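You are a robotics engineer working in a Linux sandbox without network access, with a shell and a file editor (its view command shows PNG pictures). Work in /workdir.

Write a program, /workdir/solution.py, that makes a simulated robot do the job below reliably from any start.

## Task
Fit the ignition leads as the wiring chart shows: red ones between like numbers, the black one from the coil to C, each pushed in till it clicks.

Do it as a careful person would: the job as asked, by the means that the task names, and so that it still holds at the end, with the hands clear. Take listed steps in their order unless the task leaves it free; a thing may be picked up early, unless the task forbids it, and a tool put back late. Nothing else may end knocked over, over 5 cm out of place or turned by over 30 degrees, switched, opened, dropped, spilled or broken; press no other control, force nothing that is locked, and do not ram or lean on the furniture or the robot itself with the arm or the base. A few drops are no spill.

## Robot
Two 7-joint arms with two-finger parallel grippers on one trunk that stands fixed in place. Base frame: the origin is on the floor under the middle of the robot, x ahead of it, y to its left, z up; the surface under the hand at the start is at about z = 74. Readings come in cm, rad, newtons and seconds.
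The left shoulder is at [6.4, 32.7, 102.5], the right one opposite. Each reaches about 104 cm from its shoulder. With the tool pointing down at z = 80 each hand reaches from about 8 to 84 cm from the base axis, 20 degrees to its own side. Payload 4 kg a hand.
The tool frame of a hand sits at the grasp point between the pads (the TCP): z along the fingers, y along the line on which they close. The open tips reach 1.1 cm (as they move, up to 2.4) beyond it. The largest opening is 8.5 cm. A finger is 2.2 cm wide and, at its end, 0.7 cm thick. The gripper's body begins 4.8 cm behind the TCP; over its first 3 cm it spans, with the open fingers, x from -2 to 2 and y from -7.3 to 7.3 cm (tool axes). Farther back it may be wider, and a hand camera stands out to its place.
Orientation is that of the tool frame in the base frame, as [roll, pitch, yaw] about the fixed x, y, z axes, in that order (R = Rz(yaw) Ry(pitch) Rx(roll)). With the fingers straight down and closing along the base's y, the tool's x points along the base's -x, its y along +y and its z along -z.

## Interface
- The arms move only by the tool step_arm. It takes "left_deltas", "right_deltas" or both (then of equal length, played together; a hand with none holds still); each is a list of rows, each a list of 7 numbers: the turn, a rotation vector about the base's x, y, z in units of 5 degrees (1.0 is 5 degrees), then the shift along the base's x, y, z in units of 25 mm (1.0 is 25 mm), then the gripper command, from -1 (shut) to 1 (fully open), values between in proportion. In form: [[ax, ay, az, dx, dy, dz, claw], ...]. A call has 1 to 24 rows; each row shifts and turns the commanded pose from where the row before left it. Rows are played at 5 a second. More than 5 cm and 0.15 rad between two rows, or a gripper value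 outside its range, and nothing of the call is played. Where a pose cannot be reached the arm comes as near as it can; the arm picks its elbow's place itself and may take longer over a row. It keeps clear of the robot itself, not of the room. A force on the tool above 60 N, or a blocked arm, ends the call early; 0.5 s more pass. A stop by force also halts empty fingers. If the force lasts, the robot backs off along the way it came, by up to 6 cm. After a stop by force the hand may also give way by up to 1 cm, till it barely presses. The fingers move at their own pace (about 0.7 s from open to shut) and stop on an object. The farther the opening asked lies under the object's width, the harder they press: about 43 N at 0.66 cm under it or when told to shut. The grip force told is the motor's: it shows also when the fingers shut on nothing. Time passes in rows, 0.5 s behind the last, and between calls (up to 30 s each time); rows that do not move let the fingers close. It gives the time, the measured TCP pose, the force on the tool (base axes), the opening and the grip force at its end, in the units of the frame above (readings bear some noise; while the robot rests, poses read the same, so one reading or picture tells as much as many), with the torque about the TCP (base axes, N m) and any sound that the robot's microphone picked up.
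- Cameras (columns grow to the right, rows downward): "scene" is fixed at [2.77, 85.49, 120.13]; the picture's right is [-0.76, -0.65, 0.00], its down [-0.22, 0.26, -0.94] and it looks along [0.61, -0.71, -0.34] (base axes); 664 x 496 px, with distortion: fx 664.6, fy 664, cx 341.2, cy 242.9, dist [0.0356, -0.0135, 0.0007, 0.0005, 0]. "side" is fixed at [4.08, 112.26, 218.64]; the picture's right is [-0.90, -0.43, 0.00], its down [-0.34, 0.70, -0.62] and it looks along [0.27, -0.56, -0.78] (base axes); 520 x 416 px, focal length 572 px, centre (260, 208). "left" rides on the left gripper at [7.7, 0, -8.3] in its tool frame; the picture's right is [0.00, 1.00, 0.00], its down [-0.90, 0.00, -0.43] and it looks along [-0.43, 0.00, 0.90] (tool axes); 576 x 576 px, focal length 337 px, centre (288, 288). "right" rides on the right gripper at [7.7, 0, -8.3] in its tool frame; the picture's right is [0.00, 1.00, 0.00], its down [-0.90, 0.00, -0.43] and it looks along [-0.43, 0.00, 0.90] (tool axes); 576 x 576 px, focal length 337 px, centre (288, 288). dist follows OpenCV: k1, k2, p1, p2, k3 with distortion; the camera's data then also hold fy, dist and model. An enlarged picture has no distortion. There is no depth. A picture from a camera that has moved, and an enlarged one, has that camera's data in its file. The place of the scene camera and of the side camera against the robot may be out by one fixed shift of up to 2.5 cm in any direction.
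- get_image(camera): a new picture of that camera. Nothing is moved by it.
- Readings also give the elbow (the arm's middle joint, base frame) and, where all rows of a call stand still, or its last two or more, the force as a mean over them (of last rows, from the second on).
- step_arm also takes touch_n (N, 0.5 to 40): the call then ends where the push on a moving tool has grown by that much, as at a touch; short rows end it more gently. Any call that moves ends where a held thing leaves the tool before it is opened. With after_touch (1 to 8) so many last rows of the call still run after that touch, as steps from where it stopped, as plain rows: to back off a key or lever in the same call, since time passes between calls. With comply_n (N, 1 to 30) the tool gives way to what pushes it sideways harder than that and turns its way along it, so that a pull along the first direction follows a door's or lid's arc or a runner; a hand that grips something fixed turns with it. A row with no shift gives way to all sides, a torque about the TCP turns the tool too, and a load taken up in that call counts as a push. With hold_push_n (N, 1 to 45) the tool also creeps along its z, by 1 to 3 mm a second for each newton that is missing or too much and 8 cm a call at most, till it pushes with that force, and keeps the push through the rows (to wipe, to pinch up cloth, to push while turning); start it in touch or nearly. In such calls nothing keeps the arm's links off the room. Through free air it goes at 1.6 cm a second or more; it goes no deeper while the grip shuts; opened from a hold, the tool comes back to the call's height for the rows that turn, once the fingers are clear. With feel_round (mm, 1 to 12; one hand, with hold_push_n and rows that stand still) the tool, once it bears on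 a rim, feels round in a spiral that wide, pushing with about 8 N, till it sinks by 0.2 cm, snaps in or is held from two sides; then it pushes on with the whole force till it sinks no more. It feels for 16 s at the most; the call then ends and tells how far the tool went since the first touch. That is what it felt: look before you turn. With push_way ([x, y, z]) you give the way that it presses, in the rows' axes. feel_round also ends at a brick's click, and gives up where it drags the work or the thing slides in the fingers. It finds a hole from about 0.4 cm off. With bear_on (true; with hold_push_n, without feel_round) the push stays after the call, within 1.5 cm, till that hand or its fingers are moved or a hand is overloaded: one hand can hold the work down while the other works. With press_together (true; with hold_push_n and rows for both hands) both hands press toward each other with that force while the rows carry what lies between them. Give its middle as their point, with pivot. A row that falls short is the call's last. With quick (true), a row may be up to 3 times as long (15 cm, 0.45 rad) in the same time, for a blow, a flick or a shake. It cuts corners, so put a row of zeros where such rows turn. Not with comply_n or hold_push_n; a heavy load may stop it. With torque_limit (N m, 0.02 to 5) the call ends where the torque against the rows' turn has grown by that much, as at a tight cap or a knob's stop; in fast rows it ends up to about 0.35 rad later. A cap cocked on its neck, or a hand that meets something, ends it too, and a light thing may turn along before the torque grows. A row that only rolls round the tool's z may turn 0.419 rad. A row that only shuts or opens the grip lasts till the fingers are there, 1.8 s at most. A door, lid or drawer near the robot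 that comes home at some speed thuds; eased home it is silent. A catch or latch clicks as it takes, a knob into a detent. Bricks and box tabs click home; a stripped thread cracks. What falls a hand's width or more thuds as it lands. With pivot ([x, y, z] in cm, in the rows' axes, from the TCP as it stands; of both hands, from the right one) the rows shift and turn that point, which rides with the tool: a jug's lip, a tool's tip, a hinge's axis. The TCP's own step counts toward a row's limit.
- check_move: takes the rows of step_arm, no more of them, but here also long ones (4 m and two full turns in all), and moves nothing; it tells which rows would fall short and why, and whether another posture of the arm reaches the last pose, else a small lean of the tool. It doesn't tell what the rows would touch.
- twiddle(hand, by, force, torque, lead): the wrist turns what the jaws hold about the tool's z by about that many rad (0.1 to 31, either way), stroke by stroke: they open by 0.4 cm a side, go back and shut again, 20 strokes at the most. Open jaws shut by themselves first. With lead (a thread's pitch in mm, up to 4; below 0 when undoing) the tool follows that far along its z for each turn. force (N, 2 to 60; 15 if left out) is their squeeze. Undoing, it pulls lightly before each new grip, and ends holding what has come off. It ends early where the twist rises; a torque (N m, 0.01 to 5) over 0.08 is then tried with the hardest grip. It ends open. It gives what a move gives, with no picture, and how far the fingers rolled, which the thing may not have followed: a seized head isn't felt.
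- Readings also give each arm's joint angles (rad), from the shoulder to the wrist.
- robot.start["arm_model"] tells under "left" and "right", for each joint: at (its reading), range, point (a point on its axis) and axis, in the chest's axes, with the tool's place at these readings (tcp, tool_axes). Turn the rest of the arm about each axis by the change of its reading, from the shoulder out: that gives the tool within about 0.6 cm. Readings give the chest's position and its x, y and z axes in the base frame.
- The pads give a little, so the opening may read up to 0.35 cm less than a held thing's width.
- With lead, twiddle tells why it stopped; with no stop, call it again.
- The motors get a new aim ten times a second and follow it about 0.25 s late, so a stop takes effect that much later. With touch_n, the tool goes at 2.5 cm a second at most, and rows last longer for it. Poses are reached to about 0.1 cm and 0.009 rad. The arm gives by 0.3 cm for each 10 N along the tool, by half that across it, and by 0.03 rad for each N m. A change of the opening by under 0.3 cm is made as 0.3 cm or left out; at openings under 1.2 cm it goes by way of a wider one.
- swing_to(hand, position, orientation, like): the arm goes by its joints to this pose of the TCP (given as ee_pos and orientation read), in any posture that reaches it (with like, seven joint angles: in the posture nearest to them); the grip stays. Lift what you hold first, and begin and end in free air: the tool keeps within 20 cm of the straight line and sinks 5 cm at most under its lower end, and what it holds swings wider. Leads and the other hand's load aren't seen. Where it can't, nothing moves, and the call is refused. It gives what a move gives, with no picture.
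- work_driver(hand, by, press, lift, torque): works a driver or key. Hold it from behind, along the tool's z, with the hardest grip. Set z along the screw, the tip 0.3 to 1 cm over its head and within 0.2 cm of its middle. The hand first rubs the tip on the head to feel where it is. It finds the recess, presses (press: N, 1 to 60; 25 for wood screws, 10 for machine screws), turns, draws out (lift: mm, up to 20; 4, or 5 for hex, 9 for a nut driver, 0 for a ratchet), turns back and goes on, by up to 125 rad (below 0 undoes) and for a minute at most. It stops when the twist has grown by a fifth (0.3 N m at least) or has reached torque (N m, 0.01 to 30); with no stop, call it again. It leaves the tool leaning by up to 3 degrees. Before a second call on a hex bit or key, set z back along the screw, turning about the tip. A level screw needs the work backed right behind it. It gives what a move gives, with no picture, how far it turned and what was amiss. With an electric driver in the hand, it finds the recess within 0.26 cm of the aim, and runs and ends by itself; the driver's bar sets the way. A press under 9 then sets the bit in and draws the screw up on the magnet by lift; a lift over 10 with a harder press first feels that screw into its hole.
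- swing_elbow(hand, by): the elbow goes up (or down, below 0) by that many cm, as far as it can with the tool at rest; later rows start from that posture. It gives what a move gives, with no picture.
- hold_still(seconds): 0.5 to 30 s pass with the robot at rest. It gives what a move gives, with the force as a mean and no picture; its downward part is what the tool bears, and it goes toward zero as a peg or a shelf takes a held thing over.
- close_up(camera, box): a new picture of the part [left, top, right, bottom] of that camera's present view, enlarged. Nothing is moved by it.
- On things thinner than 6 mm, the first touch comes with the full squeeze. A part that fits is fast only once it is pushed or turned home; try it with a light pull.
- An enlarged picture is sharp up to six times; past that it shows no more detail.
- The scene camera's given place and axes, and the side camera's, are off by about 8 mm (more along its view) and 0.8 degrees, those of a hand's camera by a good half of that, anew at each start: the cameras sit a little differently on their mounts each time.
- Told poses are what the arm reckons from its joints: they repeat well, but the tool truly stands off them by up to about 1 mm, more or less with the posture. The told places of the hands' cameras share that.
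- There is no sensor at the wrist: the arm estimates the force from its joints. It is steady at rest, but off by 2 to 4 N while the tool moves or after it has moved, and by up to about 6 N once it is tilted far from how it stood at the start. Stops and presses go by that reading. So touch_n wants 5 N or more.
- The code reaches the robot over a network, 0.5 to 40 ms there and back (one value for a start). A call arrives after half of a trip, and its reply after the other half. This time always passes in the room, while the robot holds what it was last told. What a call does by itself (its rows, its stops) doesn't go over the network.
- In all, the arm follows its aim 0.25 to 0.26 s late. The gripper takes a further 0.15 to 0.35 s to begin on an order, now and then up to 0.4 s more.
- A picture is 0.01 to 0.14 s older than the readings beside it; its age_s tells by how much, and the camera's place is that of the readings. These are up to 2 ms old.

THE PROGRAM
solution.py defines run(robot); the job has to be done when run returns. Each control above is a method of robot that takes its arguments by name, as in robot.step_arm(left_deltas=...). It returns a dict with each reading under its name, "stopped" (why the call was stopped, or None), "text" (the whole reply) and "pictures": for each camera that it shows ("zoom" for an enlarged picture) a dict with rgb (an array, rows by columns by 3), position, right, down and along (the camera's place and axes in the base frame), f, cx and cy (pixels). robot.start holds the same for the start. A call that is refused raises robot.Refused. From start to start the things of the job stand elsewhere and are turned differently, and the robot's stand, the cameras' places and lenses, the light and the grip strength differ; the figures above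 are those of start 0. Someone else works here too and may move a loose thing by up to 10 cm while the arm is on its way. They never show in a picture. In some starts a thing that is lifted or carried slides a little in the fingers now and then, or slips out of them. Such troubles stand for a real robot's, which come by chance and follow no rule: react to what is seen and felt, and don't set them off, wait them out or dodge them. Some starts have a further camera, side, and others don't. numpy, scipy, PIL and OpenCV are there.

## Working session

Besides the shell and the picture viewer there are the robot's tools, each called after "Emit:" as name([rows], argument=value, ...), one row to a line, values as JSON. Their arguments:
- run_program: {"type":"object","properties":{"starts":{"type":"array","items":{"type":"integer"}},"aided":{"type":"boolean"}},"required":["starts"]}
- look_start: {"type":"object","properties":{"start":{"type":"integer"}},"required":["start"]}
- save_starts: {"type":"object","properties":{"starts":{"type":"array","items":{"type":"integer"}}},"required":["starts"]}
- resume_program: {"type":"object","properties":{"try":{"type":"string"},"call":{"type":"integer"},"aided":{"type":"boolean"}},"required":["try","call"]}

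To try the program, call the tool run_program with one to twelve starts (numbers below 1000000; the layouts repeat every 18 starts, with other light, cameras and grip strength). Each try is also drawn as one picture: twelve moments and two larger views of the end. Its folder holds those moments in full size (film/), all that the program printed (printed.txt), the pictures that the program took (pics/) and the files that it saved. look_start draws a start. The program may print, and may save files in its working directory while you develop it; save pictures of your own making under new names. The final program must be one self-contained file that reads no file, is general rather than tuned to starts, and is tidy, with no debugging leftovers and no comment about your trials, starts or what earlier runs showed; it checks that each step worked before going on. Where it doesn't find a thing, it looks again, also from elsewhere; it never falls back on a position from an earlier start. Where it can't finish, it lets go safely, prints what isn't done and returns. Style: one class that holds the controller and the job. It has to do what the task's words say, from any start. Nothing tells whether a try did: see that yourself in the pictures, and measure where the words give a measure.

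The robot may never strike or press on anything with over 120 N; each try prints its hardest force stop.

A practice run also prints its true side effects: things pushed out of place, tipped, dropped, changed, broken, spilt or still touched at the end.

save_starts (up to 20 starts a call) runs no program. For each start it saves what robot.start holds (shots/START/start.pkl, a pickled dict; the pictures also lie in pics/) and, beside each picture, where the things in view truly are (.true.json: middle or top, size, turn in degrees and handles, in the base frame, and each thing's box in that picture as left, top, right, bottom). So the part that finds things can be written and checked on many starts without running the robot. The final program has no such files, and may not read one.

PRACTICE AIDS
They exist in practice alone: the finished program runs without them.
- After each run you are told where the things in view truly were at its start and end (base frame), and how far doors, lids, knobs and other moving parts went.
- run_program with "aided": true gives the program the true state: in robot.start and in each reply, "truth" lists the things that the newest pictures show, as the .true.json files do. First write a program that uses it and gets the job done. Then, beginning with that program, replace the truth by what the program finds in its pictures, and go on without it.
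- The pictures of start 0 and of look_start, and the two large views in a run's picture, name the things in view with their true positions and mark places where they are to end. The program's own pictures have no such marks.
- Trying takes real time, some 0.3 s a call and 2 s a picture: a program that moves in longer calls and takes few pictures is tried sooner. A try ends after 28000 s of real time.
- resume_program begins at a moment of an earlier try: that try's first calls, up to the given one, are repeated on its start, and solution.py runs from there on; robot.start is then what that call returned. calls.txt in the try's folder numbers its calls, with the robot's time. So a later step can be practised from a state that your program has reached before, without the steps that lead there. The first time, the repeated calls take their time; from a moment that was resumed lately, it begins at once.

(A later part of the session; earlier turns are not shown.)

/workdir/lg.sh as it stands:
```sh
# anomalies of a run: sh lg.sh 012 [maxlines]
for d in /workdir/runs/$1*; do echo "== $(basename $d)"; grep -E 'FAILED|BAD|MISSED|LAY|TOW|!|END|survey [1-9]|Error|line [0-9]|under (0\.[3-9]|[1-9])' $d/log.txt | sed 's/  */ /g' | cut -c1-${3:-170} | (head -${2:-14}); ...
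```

```bash
cd /workdir && sed -n 520,900p core.py
```

```text
    def move_both(self, goals, stride=3.5, **options):
        """Moves the hands to their goals; tells whether they got there."""
        held = len(self.held)
        for _ in range(1 if options else 2):
            self.play(self.rows(goals, stride), **options)
            if all(norm(self.pose(hand)[0] - position) < 0.5 and abs(self.pose(hand)[1] - frame).max() < 0.06
                   for hand, (position, frame) in goals.items()):
                return True
            if len(self.held) < held or max(norm(self.force(hand)) for hand in goals) > 20:
                break
        return False

    def move(self, hand, position, frame=None, stride=3.5, **options):
        return self.move_both({hand: (position, self.pose(hand)[1] if frame is None else frame)}, stride, **options)

    def rise(self, hands, height, stride=3.5):
        """Raises those of the hands that are lower than this height over the sockets."""
        goals = {}
        for hand in hands:
            position, frame = self.pose(hand)
            if position[2] < self.origin[2] + height - 0.5:
                goals[hand] = np.r_[position[:2], self.origin[2] + height], frame
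        return not goals or self.move_both(goals, stride)

    def set_opening(self, hand, width):
        self.opening[hand] = width
        self.play({hand: [self.row(hand)] * 3})

    def make_room(self, hand, point):
        """Takes the other hand out of the way of this one's work at the point."""
        other = OTHER[hand]
        position, frame = self.pose(other)
        missing = (HANDS_APART if other in self.held else 25) - (position[1] - point[1]) * OUTWARD[other]
        if missing > 0.5:
            self.rise([other], CARRY_HEIGHT if other in self.held else 14)
            position = self.pose(other)[0] + [0, missing * OUTWARD[other], 0]
            self.move(other, position, frame if other in self.held else self.axes)

    # ------------------------------------------------------------ cameras

    def view_of(self, hand, picture):
        axes = Rotation.from_matrix(np.stack([picture[key] for key in ("right", "down", "along")], 1)).as_matrix()
        view = View(picture["rgb"] * self.tint[hand], np.array(picture["position"]), axes, picture["f"],
                    np.array([picture["cx"], picture["cy"]]) - 0.5)
        return remounted(view, self.mount[hand])

    def look(self, hand, box):
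        return self.view_of(hand, self.robot.close_up(camera=hand, box=box)["pictures"]["zoom"])

    def look_wide(self, hand):
        """The camera's whole view, at twice its usual detail."""
        tiles = [[self.look(hand, [u, v, u + 288, v + 288]) for u in (0, 288)] for v in (0, 288)]
        return tiles[0][0]._replace(rgb=np.vstack([np.hstack([tile.rgb for tile in row]) for row in tiles]))

    def look_at(self, hand, point, radius):
        """An enlarged view of what lies within radius of the point."""
        position, frame = self.pose(hand)
        camera, point = remounted(self.camera[hand], self.mount[hand]), (point - position) @ frame
        size = int(np.clip(2 * radius * camera.f / ((point - camera.eye) @ camera.axes[:, 2]), 64, 576))
        left, top = np.clip(project(camera, point) - size / 2, 0, 576 - size).astype(int).tolist()
        return self.look(hand, [left, top, left + size, top + size])

    def balanced(self, hand, view):
        """Sets the camera's colours by the bench's wood, and gives the view in them."""
        bench = self.origin + grid(np.arange(-26, -2), np.arange(-55, 25), [-SOCKET_HEIGHT]) @ self.axes.T
        gain = WOOD_RGB / np.nanmedian(sample(view.rgb, project(view, bench), np.nan), 0)
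        self.tint[hand] = self.tint[hand] * gain
        return view._replace(rgb=view.rgb * gain)

    # ------------------------------------------------------------ finding the board

    def at_board(self, x, y, z=0.0):
        return self.origin + self.axes @ [x, y, z]

    def in_board(self, points):
        return (points - self.origin) @ self.axes

    def rest_level(self):
        """The height of the axis of a boot that lies on the bench."""
        return self.origin[2] - SOCKET_HEIGHT + BOOT_RADIUS

    def find_board(self):
        """Takes up the working posture, calibrates the hand cameras and finds the board roughly."""
        for hand in HANDS:
            self.state = self.robot.swing_to(hand=hand, position=[42, 32 * OUTWARD[hand], BENCH + 36],
                                             orientation=[np.pi, 0, np.pi], like=WORK_POSTURE)
        pictures = {hand: [] for hand in HANDS}
        for places in (((42, 32), (54, 16), (48, 24)), ((58, 36), (36, 14))):
            for x, y in places:
                self.move_both({hand: (np.array([x, y * OUTWARD[hand], BENCH + 36]), np.eye(3)) for hand in HANDS})
                for hand in HANDS:
                    pictures[hand].append(self.robot.get_image(camera=hand)["pictures"][hand])
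            for hand in HANDS:
                self.mount[hand] = np.zeros(6)
                views = [self.view_of(hand, picture) for picture in pictures[hand]]
                blend = views[-1]._replace(rgb=np.mean([view.rgb for view in views], 0))
                self.camera[hand] = seen_from(blend, *self.pose(hand))
                self.mount[hand] = mount_error(seen_from(self.camera[hand], np.zeros(3), TOOL_TO_HAND))
            green = np.concatenate([green_points(self.view_of(hand, picture))
                                    for hand in HANDS for picture in pictures[hand]])
            if len(green) > 500:
                self.axes = min((frame_along(heading(yaw)) for yaw in np.radians(np.arange(-40, 40.1, 0.5))),
                                key=lambda axes: np.ptp(np.percentile(green @ axes[:, 0], [0.3, 99.7])))
                low, high = np.percentile(green @ self.axes, [0.3, 99.7], axis=0)
                if abs(high[1] - low[1] - 2 * BOARD_HALF_LENGTH) < 3:
                    self.origin = self.axes @ [low[0], (low[1] + high[1]) / 2 - BOARD_MIDDLE, BENCH + SOCKET_HEIGHT]
                    return
        raise RuntimeError("the engine board was not found")

    def measure_sockets(self):
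        """Places the board exactly from its sockets' mouths, and reads their labels."""
        sights, labels = [], {}
        for count, (back, height) in enumerate(((12, 28), (5.5, 14), (8.5, 20)), 1):
            groups = {"left": DISTRIBUTOR, "right": HEAD}
            middles = {hand: np.mean([socket.y for socket in group]) for hand, group in groups.items()}
            self.move_both({hand: (self.at_board(-back, y, height), self.axes) for hand, y in middles.items()})
            for hand, group in groups.items():
                view = self.look_at(hand, self.at_board(0, middles[hand]), 4 + group[0].y - middles[hand])
                for socket in group:
                    hole, clarity = find_hole(view, self.at_board(0, socket.y), self.axes[:, 1],
                                              socket.shape.hole_radius, (1.3, 2.2))
                    if clarity > 0.7:
                        sights.append((hand, self.pose(hand), socket, unit(hole - view.eye) @ view.axes))
                        labels[socket] = label_of(view, hole, self.axes, socket.part)
            if count > 1 and len(labels) == len(DISTRIBUTOR + HEAD) and self.read_labels(labels):
                self.fit_board(sights)
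                return
        raise RuntimeError("the sockets and their labels could not be made out")

    def fit_board(self, sights):
        """Fits the board's pose to the rays to its sockets, with each camera's turn about the pads."""
        pivot = np.array([1.1, 0, -1.1])
        cameras = {hand: remounted(self.camera[hand], self.mount[hand]) for hand in HANDS}

        def turned(guess):
            turns = dict(zip(HANDS, Rotation.from_rotvec(guess[4:].reshape(2, 3)).as_matrix()))
            return {hand: (pivot + turn @ (cameras[hand].eye - pivot), turn @ cameras[hand].axes)
                    for hand, turn in turns.items()}

        def residuals(guess):
            mounts, side = turned(guess), heading(guess[3] + np.pi / 2)
            misses = [unit((guess[:3] + socket.y * side - position) @ frame - mounts[hand][0]) @ mounts[hand][1] - ray
                      for hand, (position, frame), socket, ray in sights]
            return np.r_[soften(np.ravel(misses) / 0.003), guess[4:] / 0.006,
                         3 * soften((guess[2] - BENCH - SOCKET_HEIGHT) / 0.1)]

        best = least_squares(residuals, np.r_[self.origin, yaw_of(self.axes[:, 0]), np.zeros(6)],
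                             x_scale=[1] * 3 + [0.03] * 7).x
        self.origin, self.axes = best[:3], frame_along(heading(best[3]))
        for hand, (eye, axes) in turned(best).items():
            told = self.camera[hand]
            self.mount[hand] = np.r_[(eye - told.eye) @ told.axes, Rotation.from_matrix(told.axes.T @ axes).as_rotvec()]

    def read_labels(self, labels):
        """Pairs the sockets with like labels; the distributor's odd one is C. Tells if that is clear."""
        match = np.array([[label_match(labels[tower], labels[plug]) for plug in HEAD] for tower in DISTRIBUTOR])
        towers, plugs = linear_sum_assignment(-match)
        if match[towers, plugs].min() < 0.7:
            return False
        self.wiring = [(DISTRIBUTOR[i], HEAD[j]) for i, j in zip(towers, plugs)]
        self.wiring += [(COIL, tower) for i, tower in enumerate(DISTRIBUTOR) if i not in towers]
        return True

    # ------------------------------------------------------------ finding the leads

    def colour_for(self, socket):
        return BLACK if any(COIL in pair and socket in pair for pair in self.wiring) else RED

    def plugged(self, socket):
        """A boot as it sits in the socket."""
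        return Boot(socket.shape, self.colour_for(socket), self.at_board(0, socket.y), self.axes[:, 0])

    def plug_points(self, sockets):
        """Points along what stands out of these sockets when their boots are in."""
        boots = [self.plugged(socket) for socket in sockets]
        return np.reshape([np.linspace(tail_of(boot), boot.at, 8) for boot in boots], (-1, 3))

    def loop_between(self, pair):
        """About where a lead runs once it is in these sockets."""
        start, end = (tail_of(self.plugged(socket)) for socket in pair)
        angle = np.linspace(0, np.pi, 120)[:, None]
        loops = [(start + end) / 2 + (start - end) / 2 * np.cos(angle) * (1 + 0.15 * np.sin(angle) ** 2)
                 - depth * np.sin(angle) * self.axes[:, 0] for depth in np.arange(6, 20, 0.25)]
        length = CABLE_LENGTH[self.colour_for(pair[0])]
        return min(loops, key=lambda loop: abs(norm(np.diff(loop, axis=0)).sum() + 1 - length))

    def survey(self, vantage):
        """Looks over the bench: which boots are still seated, and where the unfinished leads lie."""
        back, side, spread = ((17, -16, 17), (12, -4, 22), (23, -28, 20), (20, -8, 13), (10, -30, 14))[vantage % 5]
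        self.rise(HANDS, 13)
        self.opening = dict.fromkeys(HANDS, PICK_OPENING)
        goals = {hand: self.at_board(-back, side + spread * OUTWARD[hand], 34) for hand in HANDS}
        self.move_both({hand: (np.maximum(goal, [32, -np.inf, 0]), self.axes) for hand, goal in goals.items()}, 4.5)
        views = [self.balanced(hand, self.look_wide(hand)) for hand in HANDS]
        rubber = [materials(view)[BLACK] for view in views]
        self.seated = {socket for socket in self.seated
                       if any(sample(dark, project(view, self.plug_points([socket])[1:5])).mean() > 0.4
                              for view, dark in zip(views, rubber))}
        boots = self.loose_boots(views)
        self.leads = [lead for colour in (BLACK, RED) for lead in self.pair_up(views, boots, colour)]

    def loose_boots(self, views):
        """The boots that lie on the bench, the clearest first."""
        ends = BOARD_MIDDLE - BOARD_HALF_LENGTH + 1, BOARD_MIDDLE + BOARD_HALF_LENGTH - 1
        engine = self.origin + grid([0.5, 13], ends, [-4, 3]) @ self.axes.T
        gripper = np.r_[grid([-1.2, 1.2], [-2.9, 2.9], [-2.3]), grid([-1.5, 1.5], [-7, 7], [4])]
        found = []
        for hand, view in zip(HANDS, views):
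            position, frame = self.pose(hand)
            solids = [engine, position + gripper @ frame.T]
            solids += [(self.plug_points([socket])[:, None] + circle(8)).reshape(-1, 3) for socket in self.seated]
            free = np.ones(view.rgb.shape[:2], np.float32)
            for solid in solids:
                cv2.fillConvexPoly(free, cv2.convexHull(project(view, solid).astype(np.int32)), 0)
            found += spot_boots(view, self.rest_level(), lambda points: (sample(free, project(view, points)) > 0.5)
                                & (abs(self.in_board(points)[:, 0] + 9) < 27))
        return [boot for score, boot in distinct(found) if score > 0.22]

    def pair_up(self, views, boots, colour):
        """Follows the cables of one colour from boot to boot."""
        pairs = [pair for pair in self.wiring if self.colour_for(pair[0]) == colour]
        unfinished = [pair for pair in pairs if not self.seated.issuperset(pair)]
        supports = [cable_map(view, colour) for view in views]

        def cables(start, ends, slack):
            traced = [[(*each, view) for each in trace(view, support, start, ends, slack)]
                      for view, support in zip(views, supports)]
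            return [min(options, key=lambda option: option[0]) for options in zip(*traced)]

        for pair in unfinished:
            self.fitted_paths.pop(pair, None)
        for pair in set(pairs) - set(unfinished):
            (cost, path, view), = cables(self.plugged(pair[0]), [self.plugged(pair[1])], 3)
            self.fitted_paths[pair] = self.loop_between(pair)
            if cost < 20:
                path = smooth(path)
                droop = np.cos(np.linspace(0, np.pi, len(path)))[:, None] ** 2
                self.fitted_paths[pair] = on_level(view, project(view, path), BENCH + 0.4 + 4.6 * droop)

        boots = [boot for boot in boots if boot.colour == colour]
        if colour == BLACK:
            wanted = sum(socket not in self.seated for pair in unfinished for socket in pair)
            boots = sorted(boots[:wanted], key=lambda boot: -self.in_board(boot.at)[1])
        ends = [], []
        for i, side in enumerate(ends):
            for pair in unfinished:
                fitting = [k for k, boot in enumerate(boots) if boot.shape == pair[i].shape]
                if pair[i] in self.seated:
                    side.append((self.plugged(pair[i]), pair))
                elif fitting:
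                    side.append((boots.pop(fitting[0]), None))
        if not all(ends):
            return []

        costs, options = np.full((len(ends[0]), len(ends[1])), 200.0), {}
        for i, (start, start_pair) in enumerate(ends[0]):
            traced = cables(start, [end for end, _ in ends[1]], 2.5 if start_pair else 1.8)
            for j, ((end, end_pair), (cost, path, view)) in enumerate(zip(ends[1], traced)):
                sure = len(unfinished) == 1
                if path is None or start_pair and end_pair or cost > 30 and not sure:
                    continue
                path = smooth(path)
                colours = sample(view.rgb, project(view, path))
                options[i, j] = Lead([start, end], start_pair or end_pair, path, colours[:, 0] - colours[:, 1])
                known = any(norm(start.at - lead.boots[0].at) + norm(end.at - lead.boots[1].at) < 2.5
                            for lead in self.leads)
                costs[i, j] = cost + (0 if known else min(strain(start, end), 9))
        return [options[match] for match in zip(*linear_sum_assignment(costs)) if match in options]

    # ------------------------------------------------------------ planning

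    def obstacles(self, lead, coming=()):
        """The points of all other leads and those of seated boots, once the coming pairs are wired."""
        paths = [points_of(other) for other in self.leads if other is not lead] + list(self.fitted_paths.values())
        paths += [self.loop_between(pair) for pair in coming]
        return np.concatenate(paths + [np.empty((0, 3))]), self.plug_points(self.seated.union(*coming))

    def plan(self):
        """The leads in order, with their sockets: upper ones first, and so that none covers another."""
        leads = self.leads
        pairs = [pair for pair in self.wiring if not self.seated.issuperset(pair)]
        under = np.array([[0 if lead is other else 10 * lies_under(lead, other) for other in leads] for lead in leads])
        cover, travel, fits = np.zeros((3, len(pairs), len(leads)))
        for k, pair in enumerate(pairs):
            loop, plugs = self.loop_between(pair), self.plug_points(pair)
            for i, lead in enumerate(leads):
                cover[k, i] = (3 * sum(crowding(waist_of(boot), boot.way, loop, plugs) for boot in lead.boots)
                               + (cdist(loop[:, :2], lead.path[:, :2]).min() < 0.6))
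                travel[k, i] = sum(norm(boot.at - self.plugged(socket).at) ** 2 / 2000
                                   for boot, socket in zip(lead.boots, pair))
                fits[k, i] = (lead.boots[0].colour == self.colour_for(pair[0])
                              and lead.sockets == (pair if self.seated & set(pair) else None))

        def cost(steps):
            return (sum(travel[k, i] + 3 * turn * bool(leads[i].sockets) for turn, (i, k) in enumerate(steps))
                    + sum(under[i, j] + cover[k, j] for (i, k), (j, _) in combinations(steps, 2)))

        shares = [share for share in permutations(range(len(pairs)), len(leads))
                  if fits[share, range(len(leads))].all()]
        best = min((steps for share in shares for steps in permutations(enumerate(share))), key=cost)
        return [(leads[i], pairs[k]) for i, k in best]

    def free_spot(self, lead, end, near, hands, coming=()):
        """A place near a point to lay one end of the lead where the hands can take it, and its cost."""
        cables, plugs = self.obstacles(lead, coming)
        boot, partner = lead.boots[end], lead.boots[1 - end]
        best, lowest = boot, np.inf
        for x, y in grid(np.arange(-22, -4, 1.0), np.arange(-62, 34, 1.0)):
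            at = self.at_board(x, y, BOOT_RADIUS - SOCKET_HEIGHT)
            aside = (at - partner.at) @ self.axes[:, 1] * (-1 if end else 1)
            span = norm(at - partner.at) - 0.65 * CABLE_LENGTH[boot.colour]
            effort = norm((at - near)[:2]) + 2 * max(0, 7 - aside) + 2 * max(0, span)
            if effort < lowest and all(self.reaches(hand, at, 2.5) for hand in hands):
                for yaw in (0, -0.4, 0.4):
                    spot = boot._replace(at=at, way=self.axes @ heading(yaw))
                    room = cdist(spine_of(spot)[:, :2], cables[:, :2]).min(initial=9)
                    cost = (effort + 2 * norm(spot.way - boot.way) + 4 * max(0, 3.3 - room)
                            + 20 * crowding(waist_of(spot), spot.way, cables, plugs))
                    if cost < lowest:
                        best, lowest = spot, cost
        return best, lowest

    # ------------------------------------------------------------ handling boots

    def grip_pose(self, boot):
        """The hand's pose round a lying boot; one that points backward is taken the other way round."""
        way = boot.way if boot.way[0] > -0.2 else -boot.way
        return waist_of(boot) + GRIP_ABOVE * UP, frame_along(heading(yaw_of(way)))

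    def inspect(self, hand, boot):
        """The boot as two close views show it, or None if it is no longer about there."""
        views, sightings = [], []
        for offset in ([-1, 5 * OUTWARD[hand], 13], [0, 0, 9]):
            position, frame = self.grip_pose(boot)
            self.move(hand, position + frame @ offset, frame)
            view = self.look_at(hand, boot.at - boot.way, 7.5)
            alike = [(score - 0.15 * norm(seen.at - boot.at), seen)
                     for score, seen in spot_boots(view, boot.at[2], lambda points: norm(points - boot.at) < 6)
                     if seen[:2] == boot[:2] and seen.way @ boot.way > 0.6 and norm(seen.at - boot.at) < 3.5]
            views.append(view)
            if alike:
                boot = max(alike, key=lambda item: item[0])[1]
                sightings.append((view.eye, unit(boot.at - view.eye)))
        if not sightings:
            return None

        lying, quality = fit_boot(views, boot, [1, 1, 0.015, 0.3, 0.02])
        if len(sightings) == 2:
            planes = [(eye, np.eye(3) - np.outer(ray, ray)) for eye, ray in sightings]
            at = np.linalg.solve(sum(plane for _, plane in planes), sum(plane @ eye for eye, plane in planes))
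            if quality < 0.8 and -1 < at[2] - boot.at[2] < 6:
                fits = [fit_boot(views, boot._replace(at=start, way=heading(yaw_of(boot.way), pitch)), [1, 1, 1, 0.3, 0.3])
                        for start in (at, boot.at + UP) for pitch in (-0.4, 0, 0.4)]
                raised, better = max(fits, key=lambda fit: fit[1])
                if better > quality + 0.1 and waist_of(raised)[2] > boot.at[2] + 0.3:
                    lying, quality = raised, better
        return lying if quality > 0.3 else None

    def come_over(self, hand, position, frame, obstacles):
        """Brings the fingers to just over a grasp; from the side, if a cable has to be eased away."""
        offsets = np.concatenate([radius * circle(12) for radius in (0, 1.5, 3, 4.5)])
        offset = min(offsets, key=lambda each: crowding(position + each, frame[:, 0], *obstacles) + 0.12 * norm(each))
        above = position + 1.8 * UP
        if not self.move(hand, above + offset + 5.5 * UP, frame):
            return False
        for goal in (above + offset, above)[:1 + offset.any()]:
            self.move(hand, goal, frame, 1.5, touch_n=12)
        return norm(self.pose(hand)[0] - above) < 0.5

    def grasp(self, hand, boot, obstacles):
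        """Closes the fingers on the boot; tells whether they hold it."""
        boot = self.inspect(hand, boot)
        if boot is None or not self.come_over(hand, *self.grip_pose(boot), obstacles):
            return False
        boot, quality = fit_boot([self.look_at(hand, boot.at - boot.way, 5)], boot, [1, 1, 0.01, 0.3, 0.01])
        if quality < 0.3:
            return False
        position, frame = self.grip_pose(boot)
        self.move(hand, position, frame, 0.5, touch_n=9)
        if norm(self.pose(hand)[0] - position) > 0.7:
```

```bash
cd /workdir && sed -n 900,1210p core.py
```

```text
        if norm(self.pose(hand)[0] - position) > 0.7:
            return False
        self.set_opening(hand, 0)
        if not 1.2 < self.state[hand + "_width"] < 2.1:
            self.set_opening(hand, PICK_OPENING)
            return False
        position, frame = self.pose(hand)
        self.held[hand] = boot._replace(at=(boot.at - position) @ frame * [1, 0, 1],
                                        way=unit(boot.way @ frame * [1, 0, 1]))
        return True

    def pick(self, hand, lead, end):
        """Takes one end of the lead; tells whether the hand holds it."""
        self.opening[hand] = PICK_OPENING
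        self.rise([hand], 11)
        if self.grasp(hand, lead.boots[end], self.obstacles(lead)):
            return True
        self.misses.append(lead.boots[end].at)
        self.rise([hand], 13, 2)
        return False

    def tow(self, lead, end, attempt):
        """Draws an end that can't be taken out into the open, by the nearest free piece of its cable."""
        boot, path = lead.boots[end], lead.path[::-1 if end else 1]
        cables, plugs = self.obstacles(lead)
        ways = unit(path[:-6] - path[6:])

        def cost(i):
            others = np.r_[cables, path[i + 35:]]
            return 4 * crowding(path[i], ways[i - 3], others, plugs) + abs(i - 10 - 6 * attempt) / 30

        i = min(range(10, len(path) // 2, 2), key=cost)
        hand = min(HANDS, key=lambda each: abs(norm(path[i, :2] - SHOULDER[each]) - 50))
        position, frame = self.grip_pose(boot._replace(way=ways[i - 3]))
        position = np.r_[path[i, :2], position[2] - 0.15]
        goal = self.in_board(position + unit((path[i] - boot.at) * [1, 1, 0]) * min(norm(path[i] - boot.at), 9))
        goal[0] = max(goal[0], -24)
        self.opening[hand] = PICK_OPENING
        self.make_room(hand, position)
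        self.move(hand, position + 13 * UP, frame)
        if self.come_over(hand, position, frame, (cables, plugs)):
            self.move(hand, position, frame, 0.5, touch_n=8)
            self.set_opening(hand, 0)
            if 0.25 < self.state[hand + "_width"] < 0.9:
                self.move(hand, position + 0.5 * UP)
                self.move(hand, self.at_board(*goal) + 0.5 * UP, frame, 1, touch_n=7)
        self.let_go(hand, PICK_OPENING)

    def let_go(self, hand, opening):
        self.held.pop(hand, None)
        self.set_opening(hand, opening)
        position, frame = self.pose(hand)
        self.move(hand, position + 3 * frame[:, 2], stride=1)
        self.rise([hand], 11)

    def carry(self, goals, height=CARRY_HEIGHT):
        """Lifts held boots and takes them level to these places, round the ends of the board."""
        self.rise(goals, height, 1.5)
        corners = {}
        for hand in goals:
            position, frame = self.pose(hand)
            ahead = self.in_board(position)[0] + 6
            if ahead > 2:
                corners[hand] = position - ahead * self.axes[:, 0], frame
        level = {hand: (np.r_[position[:2], self.pose(hand)[0][2]], frame) for hand, (position, frame) in goals.items()}
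        for leg in (corners, level):
            if leg and self.held.keys() >= goals.keys():
                self.move_both(leg, 2)

    def lay_down(self, hand, lead, spot):
        """Lays the held boot at the spot, turned as near to its way as the wrist allows."""
        here, turned = self.pose(hand)
        position, frame = self.grip_pose(spot)
        if self.held[hand].way[0] < 0:
            frame = frame_along(heading(1.6 if turned[1, 0] > 0 else -1.6))
        gap = cdist(np.linspace(here, position)[:, :2], np.concatenate(self.obstacles(lead))[:, :2]).min(initial=9)
        self.make_room(hand, position)
        self.carry({hand: (position, frame)}, CARRY_HEIGHT if gap < 2.5 else 0)
        if hand in self.held:
            self.move(hand, np.r_[self.pose(hand)[0][:2], position[2] + 0.05], stride=1, touch_n=12)
        self.let_go(hand, PICK_OPENING)

    def check_grip(self, hand, view):
        """Measures how the boot sits in the fingers; tells whether it can be pushed in like that."""
        view = seen_from(view, *self.pose(hand))
        boot = self.held[hand]

        def visible(points):
            return (abs(points[:, 1]) < 0.68) | (points[:, 0] < -1.5)

        best, quality = fit_boot([view], boot, [0.3, 0.03, 0.06, 0.01, 0.1], visible)
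        if quality < 0.7:
            shade = cv2.GaussianBlur(np.log(view.rgb + 30), (0, 0), 1.5)
            shifts = grid(np.arange(-1.5, 1.5, 0.08), [0], np.arange(-0.8, 0.9, 0.16))
            starts = []
            for pitch in np.radians(np.arange(-30, 31, 5)):
                way = heading(0, pitch)
                turned = boot._replace(at=GRIP_BEHIND[boot.shape] * way - GRIP_ABOVE * UP, way=way)
                points, normals = outline(view, turned)
                points = placed(turned, points)
                pixels, normals = project(view, points[visible(points)] + shifts[:, None]), normals[visible(points)]
                steps = norm(sample(shade, pixels + 4 * normals) - sample(shade, pixels - 4 * normals))
                scores = np.minimum(steps, 0.5).mean(1)
                starts.append((scores.max(), turned._replace(at=turned.at + shifts[np.argmax(scores)])))
            slid = fit_boot([view], max(starts, key=lambda start: start[0])[1], [1, 0.03, 1, 0.01, 0.5], visible)
            if slid[1] > quality + 0.05:
                best, quality = slid
        self.held[hand] = best
        return quality > 0.4 and -0.4 < best.way[2] < 0.17 and 1.2 < best.at[0] < best.shape.body - 0.6 \
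            and best.at[2] - best.at[0] * best.way[2] > -2.25

    def aim(self, hand, tip):
        """The hand's pose that has the held boot's tip at this point, pointing into the board."""
        boot = self.held[hand]
        pitch = np.arcsin(boot.way[2])
        frame = self.axes @ frame_along(heading(0, np.clip(pitch, -0.025, 0.025) - pitch))
        return tip - frame @ tip_of(boot), frame

    def line_up(self, hand, socket):
        """Brings the held boot in front of the socket; gives the mouth as seen from there, or None."""
        ahead, hole = self.axes[:, 0], self.at_board(0, socket.y)
        for _ in range(3):
            position, frame = self.aim(hand, hole - 2 * ahead)
            if not self.move(hand, position, frame, 1, touch_n=15) or hand not in self.held:
                return None
            view = self.look_at(hand, position + frame @ [0.9, 0, -GRIP_ABOVE], 4.8)
            if not self.check_grip(hand, view):
                return None
            wanted, turned = self.aim(hand, hole - 2 * ahead)
            if norm(wanted - position) < 0.5 and abs(turned - frame).max() < 0.05:
                seen, clarity = find_hole(view, hole, self.axes[:, 1], socket.shape.hole_radius, (0.6, 0.8))
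                if clarity < 0.6:
                    return hole
                ray = unit(seen - view.eye)
                return view.eye + ray * ((hole - view.eye) @ ray)
        return None

    def push(self, hand, hole):
        """Pushes the boot in, giving way to side forces, till it clicks; tells whether it did."""
        ahead, boot = self.axes[:, 0], self.held[hand]
        start, resting = self.pose(hand)[0], self.force(hand)
        ordered = np.zeros(3)
        self.clicked = False
        for _ in range(30):
            position, frame = self.pose(hand)
            depth = (position + frame @ tip_of(boot) - hole) @ ahead
            force = self.force(hand) - resting
            limit = HARDEST_PUSH if depth > 0.55 else 24
            if self.clicked or hand not in self.held or -force @ ahead > limit or (position - hole) @ ahead > -1.0:
                break
            step = 0.25 * ahead + 0.012 * (force - (force @ ahead) * ahead)
            self.play({hand: [self.row(hand, step)]})
            ordered += step
            if self.state["stopped"]:
                return self.clicked
        self.play({hand: [self.row(hand, (self.pose(hand)[0] - start - ordered) / 2)] * 2})
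        return self.clicked

    def plug(self, hand, socket):
        """Puts the held boot into the socket and lets go; tells whether it is seated."""
        ahead = self.axes[:, 0]
        if hand not in self.held:
            return False
        self.make_room(hand, self.at_board(0, socket.y))
        self.carry({hand: self.aim(hand, self.at_board(-2, socket.y))})
        for correction in (0, 0.22, -0.22):
            hole = self.line_up(hand, socket) if hand in self.held else None
            if hole is None:
                break
            for gap in (0.7, 0.2):
                if hand in self.held:
                    self.move(hand, *self.aim(hand, hole - gap * ahead + correction * UP), 0.5)
            if hand in self.held and self.push(hand, hole):
                self.seated.add(socket)
                self.let_go(hand, RELEASE_OPENING)
                return True
            self.move(hand, self.pose(hand)[0] - 2.2 * ahead, stride=0.4)
        self.rise([hand], CARRY_HEIGHT, 1.5)
        return False

    # ------------------------------------------------------------ the job

    def hand_for(self, socket):
        hand = "right" if socket.part == "head" else "left"
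        return hand if self.reaches(hand, self.at_board(-1.5, socket.y), -1.5) else OTHER[hand]

    def shift(self, lead, end, spot):
        """Lays one end of the lead at another spot."""
        points = lead.boots[end].at, spot.at
        hand = min(HANDS, key=lambda each: max(abs(norm(point[:2] - SHOULDER[each]) - 48) for point in points))
        self.make_room(hand, points[0])
        if self.pick(hand, lead, end):
            self.lay_down(hand, lead, spot)

    def clear_way(self, plan):
        """Moves a boot from where the next lead will run, if there is need and room; tells if it did."""
        pair = plan[0][1]
        for turn, (lead, sockets) in enumerate(plan[1:], 1):
            for end, boot in enumerate(lead.boots):
                before = crowding(waist_of(boot), boot.way, *self.obstacles(lead))
                threat = crowding(waist_of(boot), boot.way, self.loop_between(pair), self.plug_points(pair))
                if sockets[end] not in self.seated and self.cleared < 3 and before < 0.7 < threat:
                    spot, cost = self.free_spot(lead, end, boot.at, [self.hand_for(sockets[end])],
                                                [coming for _, coming in plan[:turn]])
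                    if cost < 10:
                        self.cleared += 1
                        self.shift(lead, end, spot)
                        return True
        return False

    def bring_out(self, lead, pair):
        """Moves a loose end that its hand can't take as it lies; tells whether there was one."""
        for end, (boot, socket) in enumerate(zip(lead.boots, pair)):
            if socket in self.seated:
                continue
            hand = self.hand_for(socket)
            misses = sum(norm(place - boot.at) < 2 for place in self.misses)
            if (misses + (crowding(waist_of(boot), boot.way, *self.obstacles(lead)) > 1.7)) % 2:
                self.misses.append(boot.at)
                self.tow(lead, end, misses)
                return True
            if boot.way[0] < -0.1 or not self.reaches(hand, waist_of(boot)):
                hands = [hand] if self.reaches(hand, waist_of(boot)) else HANDS
                self.shift(lead, end, self.free_spot(lead, end, boot.at, hands)[0])
                return True
        return False

    def take_both(self, lead):
        """Takes a boot in each hand; the first draws its end aside to make room for the second."""
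        ease = [crowding(waist_of(boot), boot.way, *self.obstacles(lead)) + 0.3 * boot.way[1] * OUTWARD[hand]
                for hand, boot in zip(HANDS, lead.boots)]
        end = int(np.argmax(ease))
        first, second = HANDS[end], HANDS[1 - end]
        self.make_room(first, lead.boots[end].at)
        if not self.pick(first, lead, end):
            return
        position, frame = self.pose(first)
        x, y, _ = (position - waist_of(lead.boots[1 - end])) @ self.axes
        missing = np.sqrt(max(HANDS_APART ** 2 - x ** 2, 14 ** 2)) - y * OUTWARD[first]
        if missing > 0:
            self.rise([first], 4.5, 1.2)
            back = np.clip(self.in_board(position)[0] + 6, 0, 2)
            self.move(first, self.pose(first)[0] + self.axes @ [-back, missing * OUTWARD[first], 0], frame, 1.5)
        if first in self.held:
            self.pick(second, lead, 1 - end)

    def fit(self, lead, pair):
        """Plugs both ends of the lead where each hand can take one, else one end."""
        ends = [end for end in (0, 1) if pair[end] not in self.seated]
        hands = tuple(self.hand_for(socket) for socket in pair)
        if len(ends) == 2 and hands == HANDS and (lead.boots[0].at - lead.boots[1].at) @ self.axes[:, 1] > 2:
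            self.take_both(lead)
            ready = len(self.held) == 2
            if ready:
                middle, half = (pair[0].y + pair[1].y) / 2, max(pair[0].y - pair[1].y, HANDS_APART) / 2
                goals = {hand: self.aim(hand, self.at_board(-2, middle + half * OUTWARD[hand])) for hand in HANDS}
                self.carry(goals)
                ready = len(self.held) == 2 or all(norm((self.pose(hand)[0] - goals[hand][0])[:2]) < 6 for hand in self.held)
        else:
            end = max(ends, key=lambda each: norm(self.plugged(pair[each]).at - lead.boots[1 - each].at))
            self.make_room(hands[end], lead.boots[end].at)
            ends, ready = [end], self.pick(hands[end], lead, end)

        for end in ends:
            if ready and self.plug(hands[end], pair[end]):
                lead.boots[end] = self.plugged(pair[end])
                self.cleared = 0
        for end in ends:
            if hands[end] in self.held:
                self.lay_down(hands[end], lead, self.free_spot(lead, end, self.pose(hands[end])[0], [hands[end]])[0])

    def unfinished(self):
        return [socket for pair in self.wiring for socket in pair if socket not in self.seated]

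    def withdraw(self):
        """Sets down whatever is still held, and takes the hands clear."""
        for hand in list(self.held):
            self.move(hand, np.r_[self.pose(hand)[0][:2], self.rest_level() + GRIP_ABOVE], stride=1, touch_n=8)
            self.let_go(hand, PICK_OPENING)
        if self.origin is not None:
            self.rise(HANDS, 22)

    def run(self):
        try:
            self.find_board()
            self.measure_sockets()
            vantage = 0
            for _ in range(30):
                self.survey(vantage)
                wanted = sum(not self.seated.issuperset(pair) for pair in self.wiring)
                if not wanted:
                    break
                if len(self.leads) == wanted or self.leads and vantage >= 2:
                    plan = self.plan()
                    if not self.bring_out(*plan[0]) and not self.clear_way(plan):
                        self.fit(*plan[0])
                    vantage = 0
                else:
                    vantage += 1
        except (RuntimeError, self.robot.Refused) as trouble:
            print("Stopped:", trouble)
        self.withdraw()
        if not self.wiring:
            print("Not done: no lead is fitted.")
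        for socket in self.unfinished():
            print(f"Not done: no boot is seated in the {socket.part} socket at y = {socket.y:+.0f} cm on the board.")


def run(robot):
    LeadFitter(robot).run()
```

```bash
cd /workdir && sh lg.sh 012
```

```text
== 012_start0
 [194 t215] LAY left [58.13 19.92 76.55] L[58.56 10.71 74.86] y0 p0
[435 t460] END seated 10
== 012_start1
 ! 254 253.0 ['stops so far: 1', 'stopped in row 1 (left hand): the arm was blocked; the commanded pose is now the measured '] [('left', [47.97, 21.75, 80.92], [-5.8, 0.3
 [254 t253] push MISSED hole [0. 0. 0.] maxF 45 end [ 1.1 0.06 -0.16] [-5.8 0.3 2.2] -0.0:5 0.1:4 0.3:7 0.3:11 0.4:13 0.7:16 0.8:19 0.8:22 0.8:25 0.8:28 0.9:32 0.9:36 0.9
 ! 255 254.7 ['stops so far: 1'] [('left', [45.92, 21.77, 81.0], [0.6, 1.1, 1.5], 1.68)]
 ! 256 255.7 ['stops so far: 1'] [('left', [44.67, 21.72, 80.83], [0.7, 1.2, 1.4], 1.68)]
 ! 258 256.9 ['stops so far: 1'] [('left', [45.94, 21.74, 80.94], [-1.4, 1.3, 1.9], 1.68)]
 ! 259 257.8 ['stops so far: 1'] [('left', [46.59, 21.71, 80.99], [-2.9, 0.0, 1.1], 1.68)]
 ! 260 258.5 ['stops so far: 1'] [('left', [46.74, 21.72, 80.96], [-2.9, -0.3, 1.8], 1.68)]
 ! 261 259.2 ['stops so far: 1'] [('left', [46.75, 21.72, 80.97], [-6.7, -0.5, 2.6], 1.68)]
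 ! 262 259.9 ['stops so far: 1'] [('left', [46.75, 21.73, 80.96], [-9.2, 1.1, 2.9], 1.68)]
 ! 263 260.6 ['stops so far: 1'] [('left', [46.76, 21.73, 80.95], [-14.2, 1.0, 5.4], 1.68)]
 ! 264 261.3 ['stops so far: 1'] [('left', [46.77, 21.73, 80.95], [-17.8, 1.3, 4.7], 1.68)]
 ! 265 262.0 ['stops so far: 1'] [('left', [46.78, 21.73, 80.95], [-23.5, 0.6, 6.0], 1.68)]
 ! 266 262.7 ['stops so far: 1'] [('left', [47.51, 21.8, 80.74], [-12.5, -1.1, -4.2], 1.68)]
 ! 267 263.4 ['stops so far: 1'] [('left', [47.54, 21.79, 80.74], [-16.8, -0.2, -1.7], 1.68)]
== 012_start10
[26 t40] plan d9 h38 S[ 46.13 -11.35 74.85] y-53 p0 L[ 38.12 -18.86 74.85] y-53 p0 crowd [0. 0.] under 1.0
 ! 45 65.5 ['stopped in row 4 (left hand): the force on the tool changed by as much as was asked; the c'] [('left', [46.27, -9.89, 77.82], [-0.7, 0.5, 0.5], 2.71)]
 [46 t68] pick left FAILED S[ 47.61 -10.28 74.85] y-20 p0 [0.96, 0.92] w 2.76 0.0 z 91.9 true S[ 47.59 -10.3 74.91] y-21 p1
 [46 t68] LAY right [ 36.93 -25.58 83.42] L[ 35.49 -23.22 74.85] y-23 p0
[64 t84] plan d9 h38 S[43.51 6.86 74.85] y23 p0 L[46.82 -7.56 74.85] y7 p0 crowd [0. 1.] under 0.8
 ! 73 95.7 ['stopped in row 4 (right hand): the force on the tool changed by as much as was asked; the '] [('right', [44.85, -7.87, 77.75], [0.2, 0.6, 0.4], 2.69)]
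 [74 t98] pick right FAILED L[46.73 -7.64 74.88] y8 p-3 [0.91, 0.94] w 2.69 0.0 z 92.0 true L[46.78 -7.6 74.83] y9 p-3
[83 t100] plan d9 h38 S[43.71 6.66 74.85] y23 p0 L[46.62 -7.56 74.85] y7 p0 crowd [0. 1.] under 1.0
 [83 t100] TOW L[46.62 -7.56 74.85] y7 p0 1
[104 t123] plan d12 h26 S[42.16 4.11 74.85] y15 p0 L[42.42 -8.96 74.85] y7 p0 crowd [0. 1.] under 1.0
 ! 113 135.0 ['stopped in row 4 (right hand): the force on the tool changed by as much as was asked; the '] [('right', [40.35, -9.23, 77.32], [0.0, 1.4, 2.1], 2.64)]
 [151 t175] grip BAD L[ 1.9 0. -2.43] y0 p-4 -> L[ 1.97 -0.01 -2.49] y0 p-3 [0.98] true L[ 1.99 0.06 -2.48] y0 p-3
 [152 t177] LAY right [48.51 -9.45 86.12] L[48.49 -9.21 74.85] y0 p0
 ! 154 182.0 ['stopped in row 10 (right hand): the force on the tool changed by as much as was asked; the'] [('right', [46.56, -9.19, 77.3], [1.7, 0.8, 0.3], 1.56)]
== 012_start2
 [340 t358] LAY right [ 50.59 -34.08 76.6 ] S[ 43.39 -24.2 74.85] y23 p0
[429 t442] END seated 10
== 012_start7
 [262 t283] LAY right [ 58.18 -12.37 76.66] S[59.55 -9.21 74.85] y23 p0
 ! 289 311.3 ['stopped in row 6 (left hand): the held thing left the tool; the commanded pose is now the '] [('left', [49.47, -6.56, 82.67], [-0.2, -0.3, -1.3], 0.0)]
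 ! 399 430.8 ['heard: thud', 'stopped in row 7 (right hand): the held thing left the tool; the commanded pose is now the'] [('left', [58.07, -6.1, 85.99], [0.7, -0.3, -1.
 [399 t431] LAY left [58.07 -6.1 85.99] S[58.55 -8.21 74.85] y0 p0
 ! 400 431.7 ['stopped in row 1 (right hand): the held thing left the tool; the commanded pose is now the'] [('right', [58.44, -23.61, 87.88], [-2.0, -0.7, -1.0], 0.0)]
 [417 t448] TOW L[ 62.24 -20. 74.85] y0 p0 0
[507 t544] END seated 10
```

```bash
cd /workdir && grep -v 'stops so far: [0-9]*.\]' runs/012_start1/log.txt | sed 's/  */ /g' | awk '/\[2[0-9][0-9] t/,0' | cut -c1-420 | head -60
```

```text
 [203 t206] push ok hole [-0.02 10.72 -0.02] maxF 18 end [ 1.31 0.01 -0.02] [-3.2 -1.1 1.1] 0.1:1 0.2:3 0.4:7 0.6:6 0.7:8 0.8:13 0.9:16 0.9:18 1.3:16 1.3:3
[216 t212] survey 0 boots 5 leads 3 seated 5
[216 t212] plan c11 d0 K[49.53 32.44 79. ] y0 p0 K[39.65 16.95 74.85] y-45 p0 crowd [2. 1.] under 0.0
 [226 t228] pick left OK K[39.87 16.62 74.84] y-43 p-1 [0.83, 0.94] w 1.68 29.6 z 76.63 true K[39.82 16.72 74.8 ] y-43 p0
 [230 t235] grip ok K[ 1.53 0. -1.79] y0 p-0 -> K[ 1.55 -0.01 -1.81] y0 p-0 [0.85] true K[ 1.45 0.04 -1.78] y-1 p-0
 ! 254 253.0 ['stops so far: 1', 'stopped in row 1 (left hand): the arm was blocked; the commanded pose is now the measured '] [('left', [47.97, 21.75, 80.92], [-5.8, 0.3, 2.2], 1.68)]
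 [254 t253] push MISSED hole [0. 0. 0.] maxF 45 end [ 1.1 0.06 -0.16] [-5.8 0.3 2.2] -0.0:5 0.1:4 0.3:7 0.3:11 0.4:13 0.7:16 0.8:19 0.8:22 0.8:25 0.8:28 0.9:32 0.9:36 0.9:40 1.0:40 1.1:40 1.1:40 1.2:41 1.1:43 1.1:43 1.1:45 1.1:45 1.1:6
 [257 t256] grip ok K[ 1.55 -0.01 -1.81] y0 p-0 -> K[ 1.5 0. -1.79] y0 p1 [0.72] true K[ 1.48 -0.01 -1.8 ] y0 p2
 ! 281 273.8 ['stops so far: 2', 'stopped in row 1 (left hand): the arm was blocked; the commanded pose is now the measured '] [('left', [47.86, 21.7, 80.84], [-6.2, -0.6, 0.1], 1.68)]
 [281 t274] push MISSED hole [-0.01 0.02 -0.02] maxF 45 end [ 0.93 0. -0.21] [-6.2 -0.6 0.1] 0.0:3 0.0:7 0.0:9 0.0:14 0.0:18 0.0:24 0.8:12 0.8:17 0.8:21 0.9:27 0.9:30 0.9:34 1.0:38 1.0:42 1.0:43 1.0:44 1.0:44 1.1:44 1.1:45 1.1:45 1.0:45 0.9:6
 [284 t276] grip ok K[ 1.5 0. -1.79] y0 p1 -> K[ 1.46 -0.01 -1.77] y0 p2 [0.79] true K[ 1.44 0.06 -1.72] y-1 p5
 ! 308 294.4 ['stops so far: 3', 'stopped in row 1 (left hand): the arm was blocked; the commanded pose is now the measured '] [('left', [47.79, 21.71, 80.79], [-6.3, 0.9, 1.5], 1.64)]
 [308 t294] push MISSED hole [-0.04 0.01 -0.05] maxF 46 end [ 0.81 0.02 -0.22] [-6.3 0.9 1.5] -0.0:4 0.2:5 0.2:7 0.4:9 0.5:12 0.7:10 0.8:13 0.8:17 0.8:22 0.9:25 0.9:29 0.9:33 1.0:35 1.0:39 1.0:41 1.0:43 1.0:44 1.0:44 1.0:44 1.0:45 1.1:46 0.8:6
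 [310 t297] LAY left [45.8 21.68 85.79] K[44.53 22.74 74.85] y-23 p0
[326 t310] survey 0 boots 5 leads 3 seated 5
[326 t310] plan c11 d0 K[49.53 32.44 79. ] y0 p0 K[46.39 21.24 74.85] y-8 p0 crowd [2. 1.03] under 0.0
 ! 335 321.6 ['stops so far: 3', 'stopped in row 4 (left hand): the force on the tool changed by as much as was asked; the c'] [('left', [44.86, 21.45, 78.0], [-2.0, 3.8, 4.0], 2.65)]
 [336 t324] pick left FAILED K[46.36 21.1 74.84] y-10 p1 [0.75, 0.33] w 2.69 0.0 z 91.92 true K[47.23 19.72 74.8 ] y-12 p0
[345 t325] survey 0 boots 5 leads 3 seated 5
[345 t325] plan c11 d0 K[49.53 32.44 79. ] y0 p0 K[47.36 19.49 74.85] y-15 p0 crowd [2. 3.] under 0.0
 [345 t325] TOW K[47.36 19.49 74.85] y-15 p0 0
 ! 349 335.2 ['stops so far: 3', 'stopped in row 4 (left hand): the force on the tool changed by as much as was asked; the c'] [('left', [41.46, 20.91, 77.2], [-2.0, 0.8, 4.5], 2.73)]
 ! 352 339.8 ['stops so far: 3', 'stopped in row 5 (left hand): the force on the tool changed by as much as was asked; the c'] [('left', [38.43, 21.54, 77.21], [-2.4, -0.2, 4.1], 0.59)]
[365 t346] survey 0 boots 5 leads 2 seated 5
[374 t351] survey 1 boots 5 leads 3 seated 5
[374 t351] plan c11 d0 K[49.53 32.44 79. ] y0 p0 K[44.71 19.34 74.85] y-22 p0 crowd [2. 1.] under 0.0
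 ! 384 365.8 ['stops so far: 3', 'stopped in row 4 (left hand): the force on the tool changed by as much as was asked; the c'] [('left', [43.08, 19.97, 78.0], [-2.6, 3.0, 2.4], 2.73)]
 [385 t369] pick left FAILED K[44.49 19.53 74.84] y-20 p-0 [0.72, 0.75, 0.78, 0.78, 0.41, 0.49, 0.64, 0.76] w 2.69 0.1 z 91.79 true K[44.5 19.51 74.8 ] y-20 p0
[394 t370] survey 0 boots 5 leads 3 seated 5
[394 t370] plan c11 d0 K[49.53 32.44 79. ] y0 p0 K[44.11 19.74 74.85] y-22 p0 crowd [2. 1.] under 0.0
 [394 t370] TOW K[44.11 19.74 74.85] y-22 p0 1
[415 t397] survey 0 boots 5 leads 3 seated 5
[415 t397] plan c11 d0 K[49.53 32.44 79. ] y0 p0 K[38.13 17.05 74.85] y-53 p0 crowd [2. 0.] under 0.0
 [424 t410] pick left OK K[38.12 17.08 74.85] y-49 p-0 [0.84, 0.87] w 1.68 29.6 z 76.66 true K[38.06 17.16 74.8 ] y-49 p0
 [428 t416] grip ok K[ 1.43 -0. -1.82] y-0 p-1 -> K[ 1.45 0. -1.83] y0 p-0 [0.97] true K[ 1.41 0.02 -1.83] y0 p0
 [440 t426] push ok hole [-0.01 0.03 -0.01] maxF 18 end [ 1.33 0.02 -0.01] [-4.4 1.2 0.3] -0.0:-0 0.2:2 0.4:5 0.5:7 0.7:7 0.8:10 0.9:14 0.9:18 1.3:14 1.3:4
[453 t432] survey 0 boots 4 leads 2 seated 6
[453 t432] plan d12 h26 S[42.16 -6.91 74.85] y-15 p0 L[ 39.38 -17.68 74.85] y-15 p0 crowd [0. 0.] under 0.0
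 [462 t444] pick right OK L[ 39.08 -17.77 74.84] y-14 p-0 [0.95, 0.94] w 1.56 29.7 z 76.61 true L[ 39.06 -17.71 74.8 ] y-14 p0
 [473 t458] pick left OK S[41.93 -6.37 74.85] y9 p-1 [0.93, 0.84] w 1.68 29.9 z 76.68 true S[41.84 -6.35 74.8 ] y10 p0
 [479 t466] grip ok S[ 1.52 0. -1.84] y-0 p-1 -> S[ 1.49 -0.03 -1.85] y-0 p-1 [0.91] true S[ 1.4 0.03 -1.83] y0 p0
 [490 t475] push ok hole [ -0.02 -11.99 -0.02] maxF 15 end [ 1.29 -0. -0. ] [-2.1 -0.2 0.2] 0.0:2 0.2:3 0.4:6 0.6:6 0.7:8 0.8:10 0.9:15 1.3:11 1.3:2
 [498 t484] grip ok L[ 1.84 0. -1.78] y0 p-0 -> L[ 1.87 0.01 -1.81] y0 p1 [1.0] true L[ 1.88 0.01 -1.83] y-0 p-0
 [515 t497] push ok hole [ -0.01 -26.25 -0.02] maxF 24 end [1.96 0. 0.04] [-1.1 0. -0.2] -0.0:-0 0.2:2 0.5:1 0.5:4 0.6:7 0.7:10 1.2:5 1.3:9 1.3:12 1.4:15 1.4:17 1.5:19 1.5:24 2.0:22 2.0:1
[528 t503] survey 0 boots 2 leads 1 seated 8
[528 t503] plan d6 h32 S[ 53.99 -26.44 74.85] y7 p0 L[ 55.22 -37.56 74.85] y7 p0 crowd [0. 0.] under 0.0
 [537 t515] pick right OK S[ 53.66 -26.49 74.83] y6 p0 [0.92, 0.89] w 1.56 30.3 z 76.7 true S[ 53.65 -26.51 74.8 ] y6 p0
 [537 t515] LAY right [ 52.22 -26.65 76.7 ] S[ 44.57 -23.26 74.85] y0 p0
[554 t526] survey 0 boots 2 leads 1 seated 8
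[554 t526] plan d6 h32 S[ 44.99 -22.84 74.85] y7 p0 L[ 49.22 -34.76 74.85] y7 p0 crowd [0. 0.] under 0.0
 [564 t542] pick left OK S[ 44.83 -22.94 74.83] y10 p0 [0.86, 0.75] w 1.56 29.7 z 76.69 true S[ 44.74 -22.85 74.8 ] y10 p0
 [575 t555] pick right OK L[ 48.72 -35.06 74.85] y-9 p0 [0.93, 0.99] w 1.68 29.6 z 76.54 true L[ 48.68 -35.1 74.8 ] y-9 p0
 [581 t566] grip ok S[ 1.45 0. -1.86] y0 p-0 -> S[ 1.49 -0.04 -1.9 ] y0 p0 [1.0] true S[ 1.38 0.05 -1.93] y0 p-0
 [594 t575] push ok hole [-0.01 -6. -0.01] maxF 20 end [ 1.33 -0.04 0.02] [-2.3 -0.1 1. ] 0.0:2 0.2:2 0.3:5 0.4:8 0.7:7 0.7:10 0.8:14 0.9:18 0.9:20 1.3:19 1.3:2
 [600 t582] grip ok L[ 1.92 0. -1.71] y-0 p0 -> L[ 1.92 -0.02 -1.74] y0 p0 [1.0] true L[ 1.9 0.03 -1.73] y-0 p-0
 [615 t594] push ok hole [ -0.03 -32.26 -0.04] maxF 14 end [2.01 0. 0. ] [ 0.3 1.1 -3. ] -0.0:-1 0.2:1 0.5:1 0.6:4 0.7:7 1.0:3 1.3:3 1.4:6 1.4:9 1.5:12 1.8:12 2.0:14 2.0:-0
[628 t599] survey 0 boots 0 leads 0 seated 10
[628 t599] END seated 10
```

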